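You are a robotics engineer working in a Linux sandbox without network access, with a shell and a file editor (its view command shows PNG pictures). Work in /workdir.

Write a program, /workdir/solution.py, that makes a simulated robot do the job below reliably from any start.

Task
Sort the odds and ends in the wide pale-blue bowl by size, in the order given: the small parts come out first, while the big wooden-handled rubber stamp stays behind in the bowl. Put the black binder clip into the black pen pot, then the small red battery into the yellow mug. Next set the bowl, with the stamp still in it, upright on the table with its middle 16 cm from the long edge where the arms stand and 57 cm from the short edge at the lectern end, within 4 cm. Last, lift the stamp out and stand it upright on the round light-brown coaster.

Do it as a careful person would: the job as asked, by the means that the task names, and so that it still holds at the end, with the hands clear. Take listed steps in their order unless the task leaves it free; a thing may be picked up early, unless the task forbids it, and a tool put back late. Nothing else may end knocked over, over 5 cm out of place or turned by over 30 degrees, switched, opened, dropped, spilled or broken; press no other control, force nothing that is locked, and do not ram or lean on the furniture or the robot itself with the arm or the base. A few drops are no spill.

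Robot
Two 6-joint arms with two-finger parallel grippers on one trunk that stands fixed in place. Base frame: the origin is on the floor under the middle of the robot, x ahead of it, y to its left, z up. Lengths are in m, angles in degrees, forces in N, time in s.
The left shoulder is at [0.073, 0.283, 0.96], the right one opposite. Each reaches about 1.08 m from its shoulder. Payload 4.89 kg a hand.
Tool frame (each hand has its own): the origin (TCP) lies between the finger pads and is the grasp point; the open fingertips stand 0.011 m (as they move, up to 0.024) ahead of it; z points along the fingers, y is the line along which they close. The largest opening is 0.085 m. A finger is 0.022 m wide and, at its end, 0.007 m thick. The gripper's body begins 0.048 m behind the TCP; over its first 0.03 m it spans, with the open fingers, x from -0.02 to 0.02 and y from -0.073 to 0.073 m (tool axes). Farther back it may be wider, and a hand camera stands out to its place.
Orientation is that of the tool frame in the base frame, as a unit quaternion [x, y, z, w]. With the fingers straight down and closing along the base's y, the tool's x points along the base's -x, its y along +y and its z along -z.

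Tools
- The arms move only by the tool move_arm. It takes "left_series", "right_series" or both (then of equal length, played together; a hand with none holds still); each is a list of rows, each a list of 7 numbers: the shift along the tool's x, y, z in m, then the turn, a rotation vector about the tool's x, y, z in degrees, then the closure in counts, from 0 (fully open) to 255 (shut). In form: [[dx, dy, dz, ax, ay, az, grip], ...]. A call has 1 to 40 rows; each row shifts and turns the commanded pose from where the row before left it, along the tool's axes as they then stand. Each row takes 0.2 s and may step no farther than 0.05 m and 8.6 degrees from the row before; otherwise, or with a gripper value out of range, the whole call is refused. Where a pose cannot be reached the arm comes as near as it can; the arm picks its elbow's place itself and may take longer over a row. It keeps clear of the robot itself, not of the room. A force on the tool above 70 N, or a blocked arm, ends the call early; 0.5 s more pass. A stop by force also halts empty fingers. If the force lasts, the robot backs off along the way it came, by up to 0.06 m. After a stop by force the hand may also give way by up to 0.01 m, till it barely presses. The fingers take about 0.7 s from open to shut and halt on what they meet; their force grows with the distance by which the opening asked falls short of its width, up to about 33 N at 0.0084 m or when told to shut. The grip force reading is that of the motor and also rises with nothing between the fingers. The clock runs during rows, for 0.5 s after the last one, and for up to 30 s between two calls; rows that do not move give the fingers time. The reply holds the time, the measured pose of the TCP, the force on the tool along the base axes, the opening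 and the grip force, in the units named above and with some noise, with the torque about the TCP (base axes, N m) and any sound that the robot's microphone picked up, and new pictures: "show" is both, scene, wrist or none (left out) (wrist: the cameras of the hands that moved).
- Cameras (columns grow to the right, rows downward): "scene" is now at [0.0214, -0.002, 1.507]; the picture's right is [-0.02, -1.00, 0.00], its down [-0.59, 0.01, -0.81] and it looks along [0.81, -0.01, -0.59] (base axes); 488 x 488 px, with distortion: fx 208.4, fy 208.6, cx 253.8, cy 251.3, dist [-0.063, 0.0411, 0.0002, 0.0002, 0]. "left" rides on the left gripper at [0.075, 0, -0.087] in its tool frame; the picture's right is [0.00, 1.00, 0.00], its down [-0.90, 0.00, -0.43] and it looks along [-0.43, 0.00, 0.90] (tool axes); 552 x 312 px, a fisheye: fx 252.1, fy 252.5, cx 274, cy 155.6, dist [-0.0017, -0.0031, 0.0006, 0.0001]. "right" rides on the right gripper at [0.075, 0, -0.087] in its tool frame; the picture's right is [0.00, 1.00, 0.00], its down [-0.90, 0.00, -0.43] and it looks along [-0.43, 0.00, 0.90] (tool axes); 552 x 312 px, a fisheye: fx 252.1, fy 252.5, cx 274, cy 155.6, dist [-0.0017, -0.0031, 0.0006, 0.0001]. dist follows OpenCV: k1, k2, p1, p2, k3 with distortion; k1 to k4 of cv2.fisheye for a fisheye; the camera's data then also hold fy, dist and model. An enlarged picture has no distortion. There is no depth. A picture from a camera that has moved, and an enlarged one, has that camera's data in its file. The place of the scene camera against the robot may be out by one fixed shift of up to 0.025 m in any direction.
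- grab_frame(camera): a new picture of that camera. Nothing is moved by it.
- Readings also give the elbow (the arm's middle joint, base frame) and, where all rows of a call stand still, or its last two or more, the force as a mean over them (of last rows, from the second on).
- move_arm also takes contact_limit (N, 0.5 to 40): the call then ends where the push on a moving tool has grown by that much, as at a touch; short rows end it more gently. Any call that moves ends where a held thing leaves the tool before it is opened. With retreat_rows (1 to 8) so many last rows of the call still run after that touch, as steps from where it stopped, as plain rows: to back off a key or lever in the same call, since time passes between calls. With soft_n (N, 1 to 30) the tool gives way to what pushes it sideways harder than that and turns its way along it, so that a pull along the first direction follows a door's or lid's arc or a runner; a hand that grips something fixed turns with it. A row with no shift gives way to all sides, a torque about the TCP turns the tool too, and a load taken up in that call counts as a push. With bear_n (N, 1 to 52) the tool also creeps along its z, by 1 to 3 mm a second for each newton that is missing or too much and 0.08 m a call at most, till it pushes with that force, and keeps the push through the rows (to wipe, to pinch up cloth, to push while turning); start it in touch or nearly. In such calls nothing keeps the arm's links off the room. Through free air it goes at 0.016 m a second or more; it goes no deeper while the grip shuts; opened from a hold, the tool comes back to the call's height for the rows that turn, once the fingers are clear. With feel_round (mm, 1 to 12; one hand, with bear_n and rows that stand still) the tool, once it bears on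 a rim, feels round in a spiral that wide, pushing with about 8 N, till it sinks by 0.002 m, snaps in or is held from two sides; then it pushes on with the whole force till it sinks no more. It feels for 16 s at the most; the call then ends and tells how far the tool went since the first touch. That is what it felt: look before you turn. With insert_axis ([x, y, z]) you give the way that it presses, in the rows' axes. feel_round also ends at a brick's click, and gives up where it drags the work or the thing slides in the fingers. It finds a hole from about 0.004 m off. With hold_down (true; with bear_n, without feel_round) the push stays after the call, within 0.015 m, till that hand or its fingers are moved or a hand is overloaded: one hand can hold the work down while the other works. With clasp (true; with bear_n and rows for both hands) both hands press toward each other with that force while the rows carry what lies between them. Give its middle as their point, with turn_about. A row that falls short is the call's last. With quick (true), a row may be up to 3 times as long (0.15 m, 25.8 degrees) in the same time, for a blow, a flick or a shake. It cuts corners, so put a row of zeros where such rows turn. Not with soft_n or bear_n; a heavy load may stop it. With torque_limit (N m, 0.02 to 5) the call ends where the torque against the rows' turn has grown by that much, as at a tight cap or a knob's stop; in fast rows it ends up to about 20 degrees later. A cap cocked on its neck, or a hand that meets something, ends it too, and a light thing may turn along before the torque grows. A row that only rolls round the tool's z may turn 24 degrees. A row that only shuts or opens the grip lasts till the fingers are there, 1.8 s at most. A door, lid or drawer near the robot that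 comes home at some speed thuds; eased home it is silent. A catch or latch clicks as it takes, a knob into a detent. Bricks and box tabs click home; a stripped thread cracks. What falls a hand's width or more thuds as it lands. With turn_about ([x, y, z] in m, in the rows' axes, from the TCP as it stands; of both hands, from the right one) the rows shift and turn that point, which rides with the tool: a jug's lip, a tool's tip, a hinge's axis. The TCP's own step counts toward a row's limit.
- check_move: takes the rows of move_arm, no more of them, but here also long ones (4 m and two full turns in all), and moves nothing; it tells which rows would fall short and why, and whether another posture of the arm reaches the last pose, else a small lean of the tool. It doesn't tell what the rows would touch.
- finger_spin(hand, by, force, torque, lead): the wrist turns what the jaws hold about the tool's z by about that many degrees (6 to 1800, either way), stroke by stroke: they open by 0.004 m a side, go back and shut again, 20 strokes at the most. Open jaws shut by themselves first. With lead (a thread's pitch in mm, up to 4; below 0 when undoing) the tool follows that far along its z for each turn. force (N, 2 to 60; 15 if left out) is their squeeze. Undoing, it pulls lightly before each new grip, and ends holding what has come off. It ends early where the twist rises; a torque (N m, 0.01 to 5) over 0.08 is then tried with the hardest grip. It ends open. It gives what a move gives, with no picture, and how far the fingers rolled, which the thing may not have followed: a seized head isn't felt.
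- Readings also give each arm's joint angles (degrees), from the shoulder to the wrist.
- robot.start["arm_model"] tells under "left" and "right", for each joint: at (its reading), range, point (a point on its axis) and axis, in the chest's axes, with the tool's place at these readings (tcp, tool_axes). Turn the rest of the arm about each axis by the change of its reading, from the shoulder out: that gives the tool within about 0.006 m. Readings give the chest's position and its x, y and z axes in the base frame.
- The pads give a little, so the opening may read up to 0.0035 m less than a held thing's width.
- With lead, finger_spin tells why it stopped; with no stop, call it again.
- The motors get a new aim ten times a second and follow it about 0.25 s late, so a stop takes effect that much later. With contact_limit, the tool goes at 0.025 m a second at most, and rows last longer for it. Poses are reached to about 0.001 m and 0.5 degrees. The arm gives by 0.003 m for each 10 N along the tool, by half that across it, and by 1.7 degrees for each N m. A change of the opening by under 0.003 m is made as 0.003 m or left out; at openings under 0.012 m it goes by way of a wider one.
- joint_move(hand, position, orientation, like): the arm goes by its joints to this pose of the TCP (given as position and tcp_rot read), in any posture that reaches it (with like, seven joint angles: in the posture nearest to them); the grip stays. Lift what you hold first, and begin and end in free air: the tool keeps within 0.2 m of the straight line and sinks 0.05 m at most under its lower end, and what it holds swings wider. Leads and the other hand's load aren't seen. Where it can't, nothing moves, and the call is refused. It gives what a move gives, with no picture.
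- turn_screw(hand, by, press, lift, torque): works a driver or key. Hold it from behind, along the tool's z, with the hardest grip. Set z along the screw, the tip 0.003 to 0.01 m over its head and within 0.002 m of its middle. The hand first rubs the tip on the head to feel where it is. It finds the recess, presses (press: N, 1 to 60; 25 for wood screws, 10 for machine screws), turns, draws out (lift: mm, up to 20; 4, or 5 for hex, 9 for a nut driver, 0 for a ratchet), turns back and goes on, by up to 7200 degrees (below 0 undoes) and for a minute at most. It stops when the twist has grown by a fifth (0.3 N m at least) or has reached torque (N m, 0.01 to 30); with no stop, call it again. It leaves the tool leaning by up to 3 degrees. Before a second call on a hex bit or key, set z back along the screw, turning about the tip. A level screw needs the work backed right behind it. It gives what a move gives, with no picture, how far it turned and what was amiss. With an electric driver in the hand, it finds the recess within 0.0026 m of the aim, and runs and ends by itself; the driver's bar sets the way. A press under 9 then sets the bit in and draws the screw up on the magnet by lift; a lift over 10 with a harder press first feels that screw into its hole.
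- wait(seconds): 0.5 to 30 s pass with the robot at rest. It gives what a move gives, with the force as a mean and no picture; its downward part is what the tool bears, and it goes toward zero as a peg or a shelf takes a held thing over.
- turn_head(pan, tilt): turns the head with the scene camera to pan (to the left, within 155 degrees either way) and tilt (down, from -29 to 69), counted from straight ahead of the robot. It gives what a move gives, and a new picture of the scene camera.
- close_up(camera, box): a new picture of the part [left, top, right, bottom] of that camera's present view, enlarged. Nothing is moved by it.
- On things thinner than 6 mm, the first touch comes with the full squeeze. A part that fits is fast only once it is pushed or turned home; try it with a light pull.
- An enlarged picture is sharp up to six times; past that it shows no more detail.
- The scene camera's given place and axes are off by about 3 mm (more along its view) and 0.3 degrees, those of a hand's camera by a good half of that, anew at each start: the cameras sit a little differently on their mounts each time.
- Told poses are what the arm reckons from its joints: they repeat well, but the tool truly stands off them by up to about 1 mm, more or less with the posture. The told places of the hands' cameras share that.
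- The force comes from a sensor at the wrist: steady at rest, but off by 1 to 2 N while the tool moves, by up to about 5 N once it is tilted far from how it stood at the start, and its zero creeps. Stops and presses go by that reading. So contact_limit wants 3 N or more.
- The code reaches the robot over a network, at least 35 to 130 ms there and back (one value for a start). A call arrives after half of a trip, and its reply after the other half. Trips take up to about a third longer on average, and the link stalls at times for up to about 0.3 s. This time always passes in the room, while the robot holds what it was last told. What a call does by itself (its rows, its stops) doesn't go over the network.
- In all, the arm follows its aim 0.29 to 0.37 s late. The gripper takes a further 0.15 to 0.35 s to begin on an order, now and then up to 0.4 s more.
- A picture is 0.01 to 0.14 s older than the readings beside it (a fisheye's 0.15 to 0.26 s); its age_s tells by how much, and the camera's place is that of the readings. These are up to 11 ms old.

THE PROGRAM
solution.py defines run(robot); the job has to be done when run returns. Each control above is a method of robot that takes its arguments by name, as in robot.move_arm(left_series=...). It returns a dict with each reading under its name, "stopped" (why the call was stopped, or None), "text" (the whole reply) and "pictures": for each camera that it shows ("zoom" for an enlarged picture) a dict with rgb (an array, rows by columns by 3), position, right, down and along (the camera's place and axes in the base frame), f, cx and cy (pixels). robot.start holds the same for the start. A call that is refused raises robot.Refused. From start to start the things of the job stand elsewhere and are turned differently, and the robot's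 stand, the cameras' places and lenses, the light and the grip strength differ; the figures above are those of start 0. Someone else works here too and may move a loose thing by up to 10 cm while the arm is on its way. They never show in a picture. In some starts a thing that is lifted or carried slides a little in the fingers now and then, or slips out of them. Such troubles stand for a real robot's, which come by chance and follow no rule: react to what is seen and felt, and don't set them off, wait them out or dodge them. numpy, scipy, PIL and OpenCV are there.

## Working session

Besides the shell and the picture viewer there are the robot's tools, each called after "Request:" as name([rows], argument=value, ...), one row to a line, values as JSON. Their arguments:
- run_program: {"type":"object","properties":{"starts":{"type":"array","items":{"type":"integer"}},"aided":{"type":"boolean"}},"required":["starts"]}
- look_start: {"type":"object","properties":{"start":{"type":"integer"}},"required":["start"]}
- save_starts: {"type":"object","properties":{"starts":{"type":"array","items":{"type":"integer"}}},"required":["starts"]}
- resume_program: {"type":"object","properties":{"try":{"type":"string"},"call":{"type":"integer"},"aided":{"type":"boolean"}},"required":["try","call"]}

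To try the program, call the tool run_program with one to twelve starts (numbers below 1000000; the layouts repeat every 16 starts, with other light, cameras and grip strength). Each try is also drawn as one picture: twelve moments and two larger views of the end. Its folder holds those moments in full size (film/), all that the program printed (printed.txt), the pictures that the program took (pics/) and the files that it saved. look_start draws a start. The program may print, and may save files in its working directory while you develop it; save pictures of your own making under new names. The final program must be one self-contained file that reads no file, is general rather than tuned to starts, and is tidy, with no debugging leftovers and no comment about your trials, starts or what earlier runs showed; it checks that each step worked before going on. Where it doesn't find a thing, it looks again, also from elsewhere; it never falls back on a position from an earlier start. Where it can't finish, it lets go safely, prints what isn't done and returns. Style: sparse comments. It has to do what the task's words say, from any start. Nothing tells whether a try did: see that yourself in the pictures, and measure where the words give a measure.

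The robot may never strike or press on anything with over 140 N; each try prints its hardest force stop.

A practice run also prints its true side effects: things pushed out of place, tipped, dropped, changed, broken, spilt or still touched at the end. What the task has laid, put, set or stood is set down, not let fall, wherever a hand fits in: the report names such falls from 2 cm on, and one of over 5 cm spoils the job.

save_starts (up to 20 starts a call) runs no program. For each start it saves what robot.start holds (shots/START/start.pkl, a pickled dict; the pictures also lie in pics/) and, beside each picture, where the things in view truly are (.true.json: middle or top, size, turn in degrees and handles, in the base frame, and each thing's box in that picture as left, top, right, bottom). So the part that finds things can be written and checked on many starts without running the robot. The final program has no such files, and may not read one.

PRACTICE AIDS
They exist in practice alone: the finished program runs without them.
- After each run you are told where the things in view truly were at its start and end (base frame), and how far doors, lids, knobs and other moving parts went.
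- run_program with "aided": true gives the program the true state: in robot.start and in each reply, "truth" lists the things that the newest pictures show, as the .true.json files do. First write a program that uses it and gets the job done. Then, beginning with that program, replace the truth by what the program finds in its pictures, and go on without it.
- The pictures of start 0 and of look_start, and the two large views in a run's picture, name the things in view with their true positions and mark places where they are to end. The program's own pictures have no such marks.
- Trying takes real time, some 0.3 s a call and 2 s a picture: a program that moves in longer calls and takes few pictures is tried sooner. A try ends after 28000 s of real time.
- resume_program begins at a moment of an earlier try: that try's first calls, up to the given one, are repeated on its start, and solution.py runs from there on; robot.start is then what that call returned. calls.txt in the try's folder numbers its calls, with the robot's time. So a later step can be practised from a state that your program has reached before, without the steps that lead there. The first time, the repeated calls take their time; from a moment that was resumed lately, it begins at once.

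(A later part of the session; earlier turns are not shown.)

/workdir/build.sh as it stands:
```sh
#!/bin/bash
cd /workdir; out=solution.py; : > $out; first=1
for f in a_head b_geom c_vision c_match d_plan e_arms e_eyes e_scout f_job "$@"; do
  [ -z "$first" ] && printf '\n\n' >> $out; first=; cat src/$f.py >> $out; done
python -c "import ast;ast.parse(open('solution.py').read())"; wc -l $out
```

```bash
cd /workdir && cat src/e_scout.py
```

```text
# ---------------------------------------------------------------- finding things

class Stuck(Exception):
    """The job cannot go on."""


class Scout:
    """Keeps track of where things are, by taking the hands' cameras to them."""

    def __init__(self, robot, arms):
        self.arms, self.eyes = arms, Eyes(robot, arms)
        self.things, self.table, self.unseen = {}, None, set(SOLID)

    def obstacles(self, hand):
        load = self.arms.load[hand]
        return without(self.things, load.name, *self.within(load.name)) if load else self.things

    def is_in(self, name, vessel):
        return (name in self.things and vessel in self.things
                and apart(middle_of(name, self.things[name]), self.things[vessel].p) < ROUND[vessel].radius - 0.004)

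    def within(self, vessel):
        return [name for name in SOLID if vessel in ROUND and self.is_in(name, vessel)]

    def put(self, name, pose):
        for inside in self.within(name):
            self.things[inside] = compose(compose(pose, inverse(self.things[name])), self.things[inside])
        self.things[name] = pose

    def park(self, hand):
        return self.arms.travel(hand, Pose(PARKING * [1, SIDE[hand], 1], DOWN), self.obstacles(hand))

    def go(self, hand, pose, heights=(HEADROOM, 0.2), step=0.04):
        for other in SIDE.keys() - {hand}:
            self.park(other)
        return self.arms.travel(hand, pose, self.obstacles(hand), heights, step)

    def look(self, hand, target, distance, radius, **wishes):
        """A picture of the target by that hand, or by the other if it is out of reach and nothing is held."""
        for hand in [hand] if self.arms.load[hand] else sorted(SIDE, key=lambda other: other != hand):
            pose = plan_view(hand, self.arms.pose(hand), self.obstacles(hand), target, distance, self.arms.balls(hand), **wishes)
            if pose is not None:
                self.go(hand, pose)
                return self.eyes.from_hand(hand, target, radius)
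        return None

    def look_again(self, first, target, radius, **wishes):
        other = self.look(first.hand, target, 0.22, radius, unlike=[unit(target - first.position)], **wishes)
        return [first, other] if other else [first]

    def on_top(self, points, margin=0.0):
        x, y = np.moveaxis(apply(inverse(self.table), points)[..., :2], -1, 0)
        return (x > margin) & (x < TABLE_DEPTH - margin) & (y < -margin)

    def top_only(self, picture, place, radius):
        around = disc(on_table(place), radius, 0.01)
        return picture.masked(around[self.on_top(around, -0.005)], keep=True)

    def sweep(self, hand, first):
        """Wide views of the table, outward from the first place."""
        x, y = grid(np.arange(0.1, 0.6, 0.2), np.arange(-1.5, -0.05, 0.2))
        places = apply(self.table, np.column_stack([x, y, 0 * x]))
        for place in [on_table(first), *places[np.argsort(apart(places, first))]]:
            picture = self.look(hand if self.arms.load[hand] else nearer_hand(place), place, 0.34, 0.2)
            if picture:
                yield picture, place

    def survey(self):
        for hand in SIDE:
            self.park(hand)
        self.find_table()
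        self.park("left")
        targets = [apply(self.table, np.array([[0.3, y, 0]]))[0] for y in (-0.35, -0.75, -1.15)]
        pictures = self.eyes.from_head(targets, 0.33)
        for name in ("bowl", "mug", "pot", "coaster", "tall glass", "glass"):
            fits = [fit_round(name, picture, target, 0.4, self.on_top) for picture, target in zip(pictures, targets)]
            fits = [fit for fit in fits if credible(name, fit)]
            if fits:
                pose = self.things[name] = max(fits, key=merit).pose
                pictures = [picture.masked(apply(pose, LOOKS[name].lines.at * 1.08)) for picture in pictures]

    def find_table(self):
        """Measures the table's near corner at the lectern end, which is to the robot's left."""
        for xy in ((0.62, 0.76), (0.62, 0.6), (0.5, 0.9), (0.75, 0.9), (0.45, 0.65)):
            corner = self.look("left", on_table(xy), 0.42, 0.32)
            fit = fit_table([corner], on_table(xy)) if corner else None
            if credible("table", fit):
                edge = self.look("left", apply(fit.pose, np.array([[0.03, -FROM_SHORT_EDGE, 0]]))[0], 0.42, 0.32)
                fit = refine(LOOKS["table"], [corner, edge] if edge else [corner], single(fit.pose), 0.008, RESTS, 0.001)
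                if credible("table", fit):
                    self.table = fit.pose
                    return
        raise Stuck("the corner of the table is not to be seen")

    def notice(self, name, picture, middle, radius):
        fit = fit_round(name, self.clear_view(name, picture), middle, radius, self.on_top) if picture else None
        if credible(name, fit):
            self.put(name, self.things.get(name, fit.pose)._replace(p=fit.pose.p))
        return credible(name, fit)

    def clear_view(self, name, picture):
        if name == "coaster":
            for other in self.things.keys() & {"bowl", "pot", "mug"}:
                picture = picture.masked(apply(self.things[other], LOOKS[other].lines.at))
        return picture

    def find_round(self, hand, name):
        """Returns a close picture from above, with the thing in its middle."""
        def close_look():
            for _ in range(3):
                aim = self.things[name].p
                picture = self.look(hand, aim + 0.6 * ROUND[name].height * Z, 0.22, ROUND[name].radius + 0.035)
                if not self.notice(name, picture, aim, 0.11):
                    break
                at = self.things[name].p
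                if apart(at, aim) < 0.025:
                    self.things[name] = Pose(at, handle_turn(picture, at) if name == "mug" else UPRIGHT)
                    return picture
            return None

        picture = close_look() if name in self.things else None
        if picture:
            return picture
        for wide, place in self.sweep(hand, self.things[name].p if name in self.things else self.arms.pose(hand).p):
            picture = self.notice(name, wide, place, 0.2) and close_look()
            if picture:
                return picture
        raise Stuck(f"the {name} is not to be seen")

    def look_into_bowl(self, hand, wanted):
        """Finds the bowl and, of the wanted things, those that are in it."""
        for _ in range(3):
            above = self.find_round(hand, "bowl")
            bowl, fresh = self.things["bowl"], self.eyes.error[above.hand] is None
            pictures = self.look_again(above, bowl.p + 0.03 * Z, 0.1, reverse=fresh)
            if fresh and len(pictures) == 2 and pictures[1].hand == above.hand:
                self.eyes.calibrate(above.hand, pictures, bowl)
            fits = [refine(LOOKS["bowl"], [picture], single(bowl), 0.004, SLIDES) for picture in pictures]
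            if credible("bowl", fits[-1]) and apart(fits[0].pose.p, fits[-1].pose.p) < 0.008:
                break
        self.put("bowl", Pose(np.mean([fit.pose.p for fit in fits], 0), UPRIGHT))
        rim = self.things["bowl"].p + ring(ROUND["bowl"].inner, ROUND["bowl"].height, 24)
        inside, found = [picture.masked(rim, keep=True) for picture in pictures], []
        for name in sorted(wanted, reverse=True):
            fit = fit_small(name, pictures if name == "stamp" else inside, self.things, self.things["bowl"].p, 0.066)
            if credible(name, fit):
                self.things[name] = fit.pose
                self.unseen.discard(name)
                found.append(name)
                if name == "stamp":
                    inside = [picture.behind(placed(fit.pose, thing_balls(name))) for picture in inside]
        return found

    def look_into(self, hand, name, vessel):
        """Whether the thing is in the pot or the mug: it shows as sharp edges on the plain floor, or by its red."""
        picture, shape = self.find_round(hand, vessel), ROUND[vessel]
        at = self.things[vessel].p
        mouth = picture.masked(at + ring(shape.inner - 0.003, shape.height, 24), keep=True)
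        floor = mouth.masked(at + ring(shape.inner - 0.007, shape.floor, 24), keep=True)
        pixel = norm(at - picture.position) / picture.f / MM
        edges = floor.free[norm(picture.edges) > 0.85].sum() * pixel
        red = (mouth.free * picture.colours["red"]).sum() * pixel ** 2
        there = edges > 100 or (name == "battery" and red > 25)
        if there:
            self.things[name] = pick_out(lying(name, on_table(at, shape.floor)[None], UPRIGHT[None]), 0)
        return there

    def look_at(self, hand, name, place):
        """Whether the thing lies or stands in the open near this place."""
        for _ in range(2):
            above = self.look(hand, place + 0.02 * Z, 0.22, 0.085)
            if not above:
                break
            pictures = [self.top_only(picture, place, 0.16) for picture in self.look_again(above, place + 0.02 * Z, 0.085)]
            fit = fit_small(name, pictures, self.things, place, 0.055)
            seen = on_table(middle_of(name, fit.pose))
            if credible(name, fit) and apart(seen, place) < 0.04:
                self.things[name] = fit.pose
                return True
            if not credible(name, fit, 0.75) or apart(seen, place) < 0.02:
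                break
            place = seen
        return False

    def find_small(self, hand, name):
        """Looks where the thing was last known to be, and from there outward."""
        if name not in self.things:
            self.things[name] = self.things.get("bowl", self.arms.pose(hand))
        last = on_table(middle_of(name, self.things[name]))
        others = sorted({*self.within("bowl"), *self.unseen} - {name})

        def in_vessel(vessel):
            if vessel == "bowl":
                return name in self.look_into_bowl(hand, [name, *others])
            if vessel == "coaster":
                self.find_round(hand, vessel)
                return self.look_at(hand, name, self.things[vessel].p)
            return self.look_into(hand, name, vessel)

        homes = [vessel for vessel in (TARGET[name], "bowl") if vessel in self.things]
        near = [vessel for vessel in homes if apart(last, self.things[vessel].p) < ROUND[vessel].radius + 0.04]
        del self.things[name]
        if any(in_vessel(vessel) for vessel in near):
            return
        for n, (picture, place) in enumerate(self.sweep(hand, last)):
            for spot in spots_like(name, self.top_only(picture, place, 0.28), self.things, place, 0.18, self.on_top):
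                if self.look_at(picture.hand, name, spot):
                    return
            if n == 0 and any(in_vessel(vessel) for vessel in homes):
                return
        raise Stuck(f"the {name} is not to be seen")
```

```bash
cd /workdir && cat src/f_job.py
```

```text
# ---------------------------------------------------------------- the job

STEPS = {"clip": "the binder clip is not in the pen pot", "battery": "the battery is not in the mug",
         "bowl": "the bowl is not in its place", "stamp": "the stamp does not stand on the coaster"}
DETOUR = {"pot": "bowl", "mug": "bowl", "coaster": "spare"}
CARRY_HEIGHTS = {"clip": (0.12, 0.17), "battery": (0.12, 0.17),
                 "bowl": (0.03, 0.06, 0.125, 0.17), "stamp": (0.028, 0.05, 0.08, 0.12, 0.17)}
YAWS = turn(Z, np.arange(0, 360, 10.0))
TRIES = 9


class Job:
    def __init__(self, robot):
        self.arms = Arms(robot)
        self.scout = Scout(robot, self.arms)
        self.things = self.scout.things
        self.finished, self.missed = set(), []
        self.grasp = self.way_out = self.doubted = self.spare = None

    def work(self):
        self.scout.survey()
        for name in [*STEPS, "bowl"]:
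            self.see_to(name)
            if name == "battery":
                self.spare = self.things["bowl"].p

    def see_to(self, name):
        """Looks, and acts, until the thing is seen to be where it belongs."""
        if name not in self.finished:
            self.look_ahead(name)
        self.finished.discard(name)
        for attempt in range(TRIES + 1):
            self.locate(name)
            strayed = name == "bowl" and "stamp" not in self.finished and not self.scout.is_in("stamp", "bowl")
            if self.in_place(name) and not strayed:
                self.finished.add(name)
                return
            if attempt == TRIES:
                raise Stuck(f"the {name} could not be moved")
            if name == "stamp" and not self.in_place("bowl"):
                self.see_to("bowl")
            elif strayed:
                self.bring("stamp", "bowl")
            else:
                self.bring(name, TARGET[name])

    def goal(self):
        return apply(self.scout.table, np.array([[FROM_LONG_EDGE, -FROM_SHORT_EDGE, 0]]))[0]

    def in_place(self, name):
        pose = self.things[name]
        if name == "bowl":
            return apart(pose.p, self.goal()) < 0.028
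        if name == "stamp":
            return angle(pose.R[:, 2], Z) < 10 and apart(pose.p, self.things["coaster"].p) < 0.022
        return self.scout.is_in(name, TARGET[name])

    def hand_for(self, name):
        ends = [self.things[n].p for n in (name if name in self.things else "bowl", TARGET[name]) if n in self.things]
        return nearer_hand(np.mean(ends if len(ends) == 2 else [*ends, self.goal()], 0))

    def look_ahead(self, name):
        if name == "bowl":
            picture = self.scout.look(self.hand_for(name), self.goal(), 0.34, 0.22)
            for other in self.things.keys() & set(TARGET.values()):
                self.scout.notice(other, picture, self.things[other].p, 0.11)
        else:
            self.scout.find_round(self.hand_for(name), TARGET[name])

    def locate(self, name):
        hand = self.hand_for(name)
        if name != "bowl":
            self.scout.find_small(hand, name)
        elif "stamp" in self.finished:
            self.scout.find_round(hand, name)
        else:
            inside = self.scout.is_in("stamp", "bowl")
            self.scout.find_small(hand, "stamp")
            if not inside:
                self.scout.find_round(hand, name)

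    def aim(self, name, target):
        if target in ("pot", "mug"):
            return Aim(target, None, 0, 0)
        if target == "table":
            poses = spread(disc(self.goal(), 0.02, 0.01), UPRIGHT[None])
            return Aim(target, poses, 250 * apart(poses.p, self.goal()), 0.03)
        if target == "spare":
            return self.righting
        floor = on_table(self.things[target].p, ROUND[target].floor)
        if target == "coaster":
            return Aim(target, spread(floor[None], YAWS), 0, 0.025)
        poses = lying(name, disc(floor, 0.025, 0.025), resting(name))
        return Aim(target, poses, angle(poses.R[..., 2], Z) / 30, 0.09)

    @cached_property
    def righting(self):
        """A fallen stamp is stood up where the bowl was, or first laid there so that it can be."""
        upright = Aim("spare", spread(self.spare[None], YAWS), 0, 0.04)
        laid = lying("stamp", self.spare[None], resting("stamp")[::2])
        laid = pick_out(laid, laid.R[:, 2, 2] < 0.5)
        onward = [self.choose("stamp", upright, {**self.things, "stamp": pose})[0] for pose in map(Pose, *laid)]
        poses = Pose(*map(np.concatenate, zip(upright.poses, laid, Pose(laid.p, laid.R @ turn(Z, 180.0)))))
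        return Aim("spare", poses, np.concatenate([np.zeros(len(YAWS)), 13 - np.array(onward * 2)]), 0.04)

    def choose(self, name, aim, things):
        """The grasp that is best both for taking the thing and for putting it down, after its score."""
        best, first = (-np.inf, None), self.hand_for(name)
        strange = apart(things[name].p, self.spare) if aim.target == "spare" else 0  # unknown things may stand near
        for hand in sorted(SIDE, key=lambda other: other != first):
            for grasp in plan_grasps(hand, name, things, pinches(name, things[name]), 500 if aim.poses else 6, self.missed):
                if aim.poses and grasp.score + BEST_PLACE - np.min(aim.costs) <= best[0]:
                    break
                place = plan_placing(name, grasp, compose(inverse(grasp.pose), things[name]), things, aim)
                if place:
                    risk = 2 * (hand != first) + strange * max(angle(grasp.pose.R[:, 2], -Z) - 15, 0) / 2
                    risk += Rotation.from_matrix(grasp.pose.R.T @ place.pose.R).magnitude() / 3
                    best = max(best, (grasp.score + place.score - risk, grasp), key=lambda choice: choice[0])
        return best

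    def plan(self, name, target):
        """The aim and the grasp; what lies awkwardly is first put where it can be taken anew."""
        fallen = target == "coaster" and angle(self.things[name].R[:, 2], Z) > 20
        aim = self.aim(name, "spare" if fallen else target)
        _, grasp = self.choose(name, aim, self.things)
        if aim.target in DETOUR and (not grasp or grasp.score < 0):
            detour = self.aim(name, DETOUR[aim.target])
            _, other = self.choose(name, detour, self.things)
            if other and (not grasp or other.score > grasp.score + 3):
                return detour, other
        return aim, grasp

    def way_to_free(self, name, grasp):
        """A nudge, if a small thing lies too close to a wall to be taken well."""
        misses = sum(norm(pose.p - self.things[name].p) < 0.04 for pose in self.missed)
        if name in ("bowl", "stamp") or (grasp and grasp.score > 1 + 2 * misses):
            return None
        nudge = plan_nudge(self.hand_for(name), name, self.things, self.scout.on_top, self.missed)
        return nudge if nudge and (not grasp or nudge.score > grasp.score - 2 * misses) else None

    def bring(self, name, target):
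        aim, grasp = self.plan(name, target)
        nudge = self.way_to_free(name, grasp)
        self.grasp = nudge.press if nudge else grasp
        try:
            if nudge:
                self.nudge(name, nudge)
            elif grasp:
                self.take(name, self.grasp)
                self.deliver(name, aim, self.grasp)
        except Lost as lost:
            self.fell(name, lost)
        except Setback:
            pass
        self.back_off()

    def fell(self, name, lost):
        pose = lost.args[0]
        self.scout.put(name, Pose(on_table(pose.p), UPRIGHT if name == "bowl" else pose.R))

    def unmoved(self, hand, names):
        """Whether the hand, from where it is, sees the things where they were."""
        first = names[0]
        picture = self.scout.eyes.from_hand(hand, middle_of(first, self.things[first]), 0.1)
        for name in names:
            pose = self.things[name]
            fit = refine(LOOKS[name], [self.scout.clear_view(name, picture)], single(pose), 0.004, SLIDES)
            there = credible(name, fit, 0.7) if name in SOLID else fit.outline > 0.32
            if not there or apart(fit.pose.p, pose.p) > (0.003 if name in SOLID else 0.005):
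                return False
        return True

    def approach(self, name, grasp):
        hand, pose = grasp.hand, self.things[name]
        self.arms.open(hand, grasp.gap)
        if not self.scout.go(hand, grasp.hover):
            self.missed.append(grasp.pose)
            raise Setback
        hidden = self.doubted is not None and norm(self.doubted.p - pose.p) < 0.002
        witnesses = (["bowl"] if self.scout.is_in(name, "bowl") else []) + ([] if hidden else [name])
        if witnesses and not self.unmoved(hand, witnesses):
            self.doubted = pose
            raise Setback
        self.way_out = grasp.hover

    def nudge(self, name, nudge):
        arms, press, hand = self.arms, nudge.press, nudge.press.hand
        self.approach(name, press)
        self.missed = [press.pose]
        arms.feel(hand, shifted(press.pose, 0.006 * press.pose.R[:, 2]), 3.0)
        if norm(arms.pose(hand).p - press.pose.p) < 0.01:
            arms.follow(hand, [shifted(arms.pose(hand), nudge.lift * Z)])
            arms.feel(hand, shifted(arms.pose(hand), nudge.shift + 0.004 * unit(nudge.shift)), 8.0)
            moved = (arms.pose(hand).p - press.pose.p) * [1, 1, 0]
            self.things[name], self.way_out = shifted(self.things[name], moved), shifted(press.hover, moved)

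    def take(self, name, grasp):
        arms, hand, pose = self.arms, grasp.hand, self.things[name]
        self.approach(name, grasp)
        arms.feel(hand, grasp.pose)
        if norm(arms.pose(hand).p - grasp.pose.p) < 0.003:
            arms.shut(hand, grasp.width)
            if max(0.0015, 0.8 * grasp.width - 0.003) < arms.gap(hand) < grasp.width + 0.004:
                arms.load[hand] = Load(name, compose(inverse(arms.pose(hand)), pose), arms.gap(hand))
                lift = {"bowl": 0.03, "stamp": 0.078 if self.scout.is_in(name, "bowl") else 0.03}.get(name)
                arms.follow(hand, [shifted(grasp.pose, lift * Z) if lift else grasp.hover], 0.02)
                self.way_out = None
                return
        self.missed.append(grasp.pose)
        raise Setback

    def carry(self, hand, goal):
        """Slowly and no higher than need be: past the bowl's rim, the stamp comes down to the table at once."""
        name, held, _ = self.arms.load[hand]
        here, bowl, heights = self.arms.pose(hand), self.things["bowl"].p, CARRY_HEIGHTS[name]
        stamp, things = compose(here, held), self.scout.obstacles(hand)
        leaving = name == "stamp" and stamp.R[2, 2] > 0.9 and apart(here.p, bowl) < 0.08 and apart(goal.p, bowl) > 0.2
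        for veer in (0.0, 20.0, -20.0, 40.0, -40.0) if leaving else ():
            outside = on_table(bowl + 0.145 * turn(Z, veer) @ unit(on_table(goal.p) - bowl), heights[0])
            low = shifted(here, outside - stamp.p)
            room = min(clearance(low, self.arms.balls(hand), things), wrist_clearance(hand, low, things))
            if room > 0.018 and posture(hand, low).slack > 0:
                self.scout.go(hand, low, heights[2:], 0.022)
                break
        return self.scout.go(hand, goal, heights, 0.022)

    def deliver(self, name, aim, grasp):
        hand, target = grasp.hand, aim.target
        sure = target not in ROUND
        for _ in range(4):
            place = plan_placing(name, grasp, self.arms.load[hand].held, self.things, aim)
            if not place or not self.carry(hand, place.hover):
                return
            if sure or self.unmoved(hand, [target]):
                if self.set_down(grasp, place.pose) if aim.poses else self.insert(grasp, place):
                    return
                self.arms.follow(hand, [place.hover], 0.02)
            if target in ROUND:
                before = self.things[target]
                self.scout.find_round(hand, target)
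                aim, sure = self.aim(name, target), apart(self.things[target].p, before.p) < 0.004

    def insert(self, grasp, place):
        self.way_out, self.grasp = place.hover, grasp._replace(gap=grasp.width + RELEASE)  # wider, the fingers would jam
        self.arms.feel(grasp.hand, place.pose, 3.0)
        if norm(self.arms.pose(grasp.hand).p - place.pose.p) > 0.012:
            return False
        self.release(grasp.hand, self.grasp.gap)
        return True

    def set_down(self, grasp, pose):
        """Lowers the thing until it is borne; it may hang lower in the fingers than it did."""
        arms, hand, name = self.arms, grasp.hand, self.arms.load[grasp.hand].name
        for _ in range(4):
            before = arms.pose(hand).p[2]
            touched = arms.feel(hand, shifted(pose, -0.012 * Z), 3.5)
            now = arms.pose(hand).p[2]
            if not touched or now < pose.p[2] + 0.004 or before - now < 0.002:
                break
        if now > pose.p[2] + 0.034:
            return False
        self.way_out = withdrawn(name, arms.pose(hand), hand_balls(grasp.gap))
        self.release(hand, grasp.gap)
        return True

    def release(self, hand, gap):
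        load = self.arms.load[hand]
        pose = compose(self.arms.pose(hand), load.held)
        self.arms.open(hand, gap)
        self.scout.put(load.name, Pose(on_table(pose.p), UPRIGHT) if load.name == "bowl" else pose)

    def back_off(self):
        """Puts back what is still held, and takes the hand out of the way."""
        if not self.grasp:
            return
        grasp, hand = self.grasp, self.grasp.hand
        if self.arms.load[hand]:
            name = self.arms.load[hand].name
            try:
                self.carry(hand, shifted(grasp.pose, 0.03 * Z))
                self.set_down(grasp, grasp.pose)
            except Lost as lost:
                self.fell(name, lost)
        if self.arms.grip[hand] == SHUT:
            self.arms.open(hand, grasp.gap)
        if self.way_out:
            self.arms.follow(hand, [self.way_out], 0.02)
        self.arms.open(hand, WIDE_OPEN)
        self.grasp = self.way_out = None


def run(robot):
    job = Job(robot)
    try:
        job.work()
    except (Stuck, robot.Refused) as trouble:
        print(f"Stopped: {trouble}.")
        job.back_off()
    for hand in SIDE:
        job.scout.park(hand)
    left = [text for name, text in STEPS.items() if name not in job.finished]
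    print("Not done: " + "; ".join(left) + "." if left else "All done.")
```

```bash
cd /workdir && sed -i '1s/_SALT = 1/_SALT = 2/' src/dev_fault.py && ./build.sh dev_log dev_fault && cat sm.py && cat show.py
```

```text
1712 solution.py
import sys,glob,re
for d in sorted(glob.glob(f'runs/{sys.argv[1]}*'),key=lambda d:int(d.split('start')[1])):
    print('==',d)
    pat=sys.argv[2] if len(sys.argv)>2 else r'!!|NONE|FALSE|stopped|^end|calibrated|~ \d'
    for l in open(d+'/out.txt'):
        if re.search(pat,l): print('  ',l.strip()[:170])
# show.py run cols width [call numbers]: the pictures with the world model as it stood after each
from vis import *
import sys
L=load(glob.glob(f'runs/{sys.argv[1]}*')[0]); want=[int(a) for a in sys.argv[4:]]; ims=[]
for r in L[1:]:
    if r['call']=='close_up' and (not want or r['n'] in want):
        P=picture(L,r); nxt=next((q for q in L[r['n']+1:] if q['call']!='close_up'),L[-1]); cam=r['kw']['camera']
        e=nxt['error'].get(cam)
        if e is not None: P.position+=armpose(next(q for q in L[:r['n']+1][::-1] if cam+'_position' in q['reply']),cam).R@e
        im=draw(P,{k:Pose(*v) for k,v in nxt['things'].items()},k=1)
        cv2.putText(im,f"{r['n']} {r['tag']}",(3,22),0,.7,(0,255,255),2); ims.append(im)
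mont(ims,'v/m.png',int(sys.argv[2]),int(sys.argv[3]))
```

Request:
run_program(starts=[0,3,9,10,11,12], aided=true)

```text
start 0: the program ran to its end; ended at 827 s after 350 calls; force stops 0; side effects: none; picture: runs/016_start0/film.png
truly, at the start (base frame, m): binder clip middle [0.85, 0.038, 0.762], turned -1.0 degrees; pen pot middle [0.936, 0.173, 0.799], turned -68.0 degrees; rechargeable cell middle [0.841, -0.016, 0.761], turned 0.0 degrees; mug middle [0.743, -0.335, 0.797], turned -32.0 degrees; rinsing bowl middle [0.85, 0.0, 0.783], turned 0.0 degrees; meeting table top [0.94, -0.243, 0.75], turned 0.0 degrees; rubber stamp middle [0.881, -0.005, 0.792], turned 0.0 degrees; coaster middle [1.028, 0.041, 0.753], turned -114.0 degrees; water glass middle [0.71, 0.43, 0.81], turned 0.0 degrees; agenda middle [0.71, 0.582, 0.75], its own corners [[0.612, 0.499, 0.751], [0.821, 0.517, 0.75], [0.808, 0.665, 0.75], [0.599, 0.647, 0.75]], 100% lying open; sugar sachet middle [0.865, 0.525, 0.752], turned -35.0 degrees
truly, at the end (base frame, m): binder clip middle [0.894, 0.127, 0.758], turned 34.0 degrees; pen pot middle [0.936, 0.173, 0.799], turned -68.0 degrees; rechargeable cell middle [0.841, -0.016, 0.761], turned 0.0 degrees; mug middle [0.743, -0.335, 0.797], turned -32.0 degrees; rinsing bowl middle [0.85, 0.0, 0.783], turned 0.0 degrees; meeting table top [0.94, -0.243, 0.75], turned 0.0 degrees; rubber stamp middle [0.881, -0.005, 0.792], turned 0.0 degrees; coaster middle [1.028, 0.041, 0.753], turned -114.0 degrees; water glass middle [0.71, 0.43, 0.81], turned 0.0 degrees
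truly, parts that move: phone stopwatch key slides from 0 (shut) to 1 (open) mm: -0 at the start, -0 to -0 on the way, -0 at the end; speech length dial turns from 0 (shut) to 180 (open) degrees: 0 at the start, 0 to 0 on the way, 0 at the end; timer power switch slides from 0 (shut) to 12 (open) mm: 0 at the start, 0 to 0 on the way, 0 at the end; reset key slides from 0 (shut) to 2 (open) mm: -0 at the start, -0 to -0 on the way, -0 at the end; start and stop key slides from 0 (shut) to 2 (open) mm: -0 at the start, -0 to -0 on the way, -0 at the end; orange microphone switch slides from 0 (shut) to 10 (open) mm: -0 at the start, -0 to -0 on the way, -0 at the end
Stopped: the clip could not be moved.
Not done: the binder clip is not in the pen pot; the battery is not in the mug; the bowl is not in its place; the stamp does not stand on the coaster.

start 3: the program ran to its end; ended at 448 s after 167 calls; force stops 0; side effects: none; picture: runs/016_start3/film.png
truly, at the start (base frame, m): binder clip middle [0.75, 0.138, 0.762], turned -1.0 degrees; pen pot middle [0.837, 0.418, 0.799], turned 93.0 degrees; rechargeable cell middle [0.741, 0.084, 0.761], turned 0.0 degrees; mug middle [0.669, -0.093, 0.797], turned -98.0 degrees; rinsing bowl middle [0.75, 0.1, 0.783], turned 0.0 degrees; meeting table top [0.84, -0.143, 0.75], turned 0.0 degrees; rubber stamp middle [0.781, 0.095, 0.792], turned 0.0 degrees; coaster middle [0.931, 0.188, 0.753], turned -173.0 degrees; tall glass middle [0.83, -0.15, 0.825], turned 0.0 degrees; water glass middle [0.61, 0.53, 0.81], turned 0.0 degrees
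truly, at the end (base frame, m): binder clip middle [0.84, 0.418, 0.762], turned -48.0 degrees; pen pot middle [0.838, 0.416, 0.799], turned 94.0 degrees; rechargeable cell middle [0.738, 0.066, 0.761], turned -117.0 degrees; mug middle [0.669, -0.093, 0.797], turned -98.0 degrees; rinsing bowl middle [0.731, 0.095, 0.783], turned -10.0 degrees; meeting table top [0.84, -0.143, 0.75], turned 0.0 degrees; rubber stamp middle [0.762, 0.087, 0.792], turned -17.0 degrees; coaster middle [0.931, 0.188, 0.753], turned -173.0 degrees; water glass middle [0.61, 0.53, 0.81], turned 0.0 degrees; bell plunger middle [0.6, -0.75, 0.809], slid to -0.0 (shut 0.0, open 0.006); agenda middle [0.61, 0.682, 0.75], its own corners [[0.512, 0.599, 0.751], [0.721, 0.617, 0.75], [0.708, 0.765, 0.75], [0.499, 0.747, 0.75]], 100% lying open
truly, parts that move: bell plunger slides from 0 (shut) to 6 (open) mm: -0 at the start, -0 to -0 on the way, -0 at the end; phone stopwatch key slides from 0 (shut) to 1 (open) mm: -0 at the start, -0 to -0 on the way, -0 at the end; speech length dial turns from 0 (shut) to 180 (open) degrees: 0 at the start, 0 to 0 on the way, 0 at the end; start and stop key slides from 0 (shut) to 2 (open) mm: -0 at the start, -0 to -0 on the way, -0 at the end; timer power switch slides from 0 (shut) to 12 (open) mm: 0 at the start, 0 to 0 on the way, 0 at the end; reset key slides from 0 (shut) to 2 (open) mm: -0 at the start, -0 to -0 on the way, -0 at the end
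Stopped: the battery could not be moved.
Not done: the battery is not in the mug; the bowl is not in its place; the stamp does not stand on the coaster.

start 9: the program ran to its end; ended at 470 s after 187 calls; force stops 0; side effects: rubber stamp was let fall 4 cm into its place; picture: runs/016_start9/film.png
truly, at the start (base frame, m): binder clip middle [0.85, 0.038, 0.762], turned -1.0 degrees; pen pot middle [0.952, 0.395, 0.799], turned -69.0 degrees; rechargeable cell middle [0.841, -0.016, 0.761], turned 0.0 degrees; mug middle [0.745, -0.168, 0.797], turned 115.0 degrees; rinsing bowl middle [0.85, 0.0, 0.783], turned 0.0 degrees; meeting table top [0.94, -0.243, 0.75], turned 0.0 degrees; rubber stamp middle [0.881, -0.005, 0.792], turned 0.0 degrees; coaster middle [0.94, 0.157, 0.753], turned 8.0 degrees; water glass middle [0.71, 0.43, 0.81], turned 0.0 degrees; agenda middle [0.71, 0.582, 0.75], its own corners [[0.612, 0.499, 0.751], [0.821, 0.517, 0.75], [0.808, 0.665, 0.75], [0.599, 0.647, 0.75]], 100% lying open; sugar sachet middle [0.865, 0.525, 0.752], turned -35.0 degrees; marker cap middle [0.754, 0.683, 0.76], turned -79.0 degrees; mobile phone middle [0.655, 0.708, 0.755], turned 3.0 degrees; phone stopwatch key middle [0.716, 0.711, 0.761], slid to -0.0 (shut 0.0, open 0.001); felt marker middle [0.811, 0.693, 0.758], turned -79.0 degrees
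truly, at the end (base frame, m): binder clip middle [0.95, 0.398, 0.779], turned 93.0 degrees; pen pot middle [0.952, 0.395, 0.799], turned -69.0 degrees; rechargeable cell middle [0.759, -0.187, 0.764], turned 69.0 degrees; mug middle [0.745, -0.168, 0.797], turned 115.0 degrees; rinsing bowl middle [0.753, 0.19, 0.783], turned -1.0 degrees; meeting table top [0.94, -0.243, 0.75], turned 0.0 degrees; rubber stamp middle [0.941, 0.156, 0.794], turned 0.0 degrees; coaster middle [0.942, 0.154, 0.753], turned 8.0 degrees; water glass middle [0.71, 0.43, 0.81], turned 0.0 degrees
truly, parts that move: phone stopwatch key slides from 0 (shut) to 1 (open) mm: -0 at the start, -0 to -0 on the way, -0 at the end; speech length dial turns from 0 (shut) to 180 (open) degrees: 0 at the start, 0 to 0 on the way, 0 at the end; timer power switch slides from 0 (shut) to 12 (open) mm: 0 at the start, 0 to 0 on the way, 0 at the end; start and stop key slides from 0 (shut) to 2 (open) mm: -0 at the start, -0 to -0 on the way, -0 at the end; reset key slides from 0 (shut) to 2 (open) mm: -0 at the start, -0 to -0 on the way, -0 at the end
All done.

start 10: the program ran to its end; ended at 494 s after 205 calls; force stops 0; side effects: rinsing bowl was let fall 3 cm into its place; picture: runs/016_start10/film.png
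truly, at the start (base frame, m): binder clip middle [0.8, 0.088, 0.762], turned -1.0 degrees; pen pot middle [0.871, 0.413, 0.799], turned -19.0 degrees; rechargeable cell middle [0.791, 0.034, 0.761], turned 0.0 degrees; mug middle [0.654, -0.33, 0.797], turned 77.0 degrees; rinsing bowl middle [0.8, 0.05, 0.783], turned 0.0 degrees; meeting table top [0.89, -0.192, 0.75], turned 0.0 degrees; rubber stamp middle [0.831, 0.045, 0.792], turned 0.0 degrees; coaster middle [0.966, 0.086, 0.753], turned 0.0 degrees; water glass middle [0.66, 0.48, 0.81], turned 0.0 degrees
truly, at the end (base frame, m): binder clip middle [0.868, 0.418, 0.762], turned 57.0 degrees; pen pot middle [0.873, 0.414, 0.799], turned -18.0 degrees; mug middle [0.654, -0.33, 0.797], turned 77.0 degrees; rinsing bowl middle [0.706, 0.247, 0.783], turned -7.0 degrees; meeting table top [0.89, -0.192, 0.75], turned 0.0 degrees; rubber stamp middle [0.968, 0.088, 0.794], turned 150.0 degrees; coaster middle [0.966, 0.086, 0.753], turned 0.0 degrees; water glass middle [0.66, 0.48, 0.81], turned 0.0 degrees; agenda middle [0.66, 0.632, 0.75], its own corners [[0.562, 0.549, 0.751], [0.771, 0.567, 0.75], [0.758, 0.715, 0.75], [0.549, 0.697, 0.75]], 100% lying open
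truly, parts that move: phone stopwatch key slides from 0 (shut) to 1 (open) mm: -0 at the start, -0 to -0 on the way, -0 at the end; speech length dial turns from 0 (shut) to 180 (open) degrees: 0 at the start, 0 to 0 on the way, 0 at the end; start and stop key slides from 0 (shut) to 2 (open) mm: -0 at the start, -0 to -0 on the way, -0 at the end; reset key slides from 0 (shut) to 2 (open) mm: -0 at the start, -0 to -0 on the way, -0 at the end; timer power switch slides from 0 (shut) to 12 (open) mm: 0 at the start, 0 to 0 on the way, 0 at the end
All done.

start 11: the program ran to its end; ended at 500 s after 200 calls; force stops 0; side effects: none; picture: runs/016_start11/film.png
truly, at the start (base frame, m): binder clip middle [0.8, 0.088, 0.762], turned -1.0 degrees; pen pot middle [0.864, 0.421, 0.799], turned -22.0 degrees; rechargeable cell middle [0.791, 0.034, 0.761], turned 0.0 degrees; mug middle [0.672, -0.12, 0.797], turned -11.0 degrees; rinsing bowl middle [0.8, 0.05, 0.783], turned 0.0 degrees; meeting table top [0.89, -0.192, 0.75], turned 0.0 degrees; rubber stamp middle [0.831, 0.045, 0.792], turned 0.0 degrees; coaster middle [0.987, 0.114, 0.753], turned 163.0 degrees; water glass middle [0.66, 0.48, 0.81], turned 0.0 degrees; tall glass middle [0.88, -0.2, 0.825], turned 0.0 degrees
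truly, at the end (base frame, m): binder clip middle [0.866, 0.416, 0.756], turned -6.0 degrees; pen pot middle [0.864, 0.421, 0.799], turned -22.0 degrees; rechargeable cell middle [0.668, -0.113, 0.764], turned 17.0 degrees; mug middle [0.671, -0.12, 0.797], turned -11.0 degrees; rinsing bowl middle [0.687, 0.262, 0.783], turned -17.0 degrees; meeting table top [0.89, -0.192, 0.75], turned 0.0 degrees; rubber stamp middle [0.988, 0.114, 0.794], turned -120.0 degrees; coaster middle [0.987, 0.114, 0.753], turned 163.0 degrees; water glass middle [0.66, 0.48, 0.81], turned 0.0 degrees; agenda middle [0.66, 0.632, 0.75], its own corners [[0.562, 0.549, 0.751], [0.771, 0.567, 0.75], [0.758, 0.715, 0.75], [0.549, 0.697, 0.75]], 100% lying open
truly, parts that move: phone stopwatch key slides from 0 (shut) to 1 (open) mm: -0 at the start, -0 to -0 on the way, -0 at the end; speech length dial turns from 0 (shut) to 180 (open) degrees: 0 at the start, 0 to 0 on the way, 0 at the end; start and stop key slides from 0 (shut) to 2 (open) mm: -0 at the start, -0 to -0 on the way, -0 at the end; timer power switch slides from 0 (shut) to 12 (open) mm: 0 at the start, 0 to 0 on the way, 0 at the end
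All done.

start 12: the program ran to its end; ended at 368 s after 165 calls; force stops 0; side effects: none; picture: runs/016_start12/film.png
truly, at the start (base frame, m): binder clip middle [0.8, 0.088, 0.762], turned -1.0 degrees; pen pot middle [0.846, 0.479, 0.799], turned 35.0 degrees; rechargeable cell middle [0.791, 0.034, 0.761], turned 0.0 degrees; mug middle [0.743, -0.118, 0.797], turned 120.0 degrees; rinsing bowl middle [0.8, 0.05, 0.783], turned 0.0 degrees; meeting table top [0.89, -0.192, 0.75], turned 0.0 degrees; rubber stamp middle [0.831, 0.045, 0.792], turned 0.0 degrees; coaster middle [0.982, 0.14, 0.753], turned -126.0 degrees; tall glass middle [0.88, -0.2, 0.825], turned 0.0 degrees
truly, at the end (base frame, m): binder clip middle [0.839, 0.476, 0.762], turned 93.0 degrees; pen pot middle [0.846, 0.479, 0.799], turned 35.0 degrees; mug middle [0.743, -0.118, 0.797], turned 121.0 degrees; rinsing bowl middle [0.683, 0.264, 0.783], turned 4.0 degrees; meeting table top [0.89, -0.192, 0.75], turned 0.0 degrees; rubber stamp middle [0.983, 0.14, 0.794], turned 50.0 degrees; coaster middle [0.982, 0.14, 0.753], turned -126.0 degrees; water glass middle [0.66, 0.48, 0.81], turned 0.0 degrees; agenda middle [0.66, 0.632, 0.75], its own corners [[0.562, 0.549, 0.751], [0.771, 0.567, 0.75], [0.758, 0.715, 0.75], [0.549, 0.697, 0.75]], 100% lying open
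truly, parts that move: phone stopwatch key slides from 0 (shut) to 1 (open) mm: -0 at the start, -0 to -0 on the way, -0 at the end; speech length dial turns from 0 (shut) to 180 (open) degrees: 0 at the start, 0 to 0 on the way, 0 at the end; start and stop key slides from 0 (shut) to 2 (open) mm: -0 at the start, -0 to -0 on the way, -0 at the end; reset key slides from 0 (shut) to 2 (open) mm: -0 at the start, -0 to -0 on the way, -0 at the end
All done.
```

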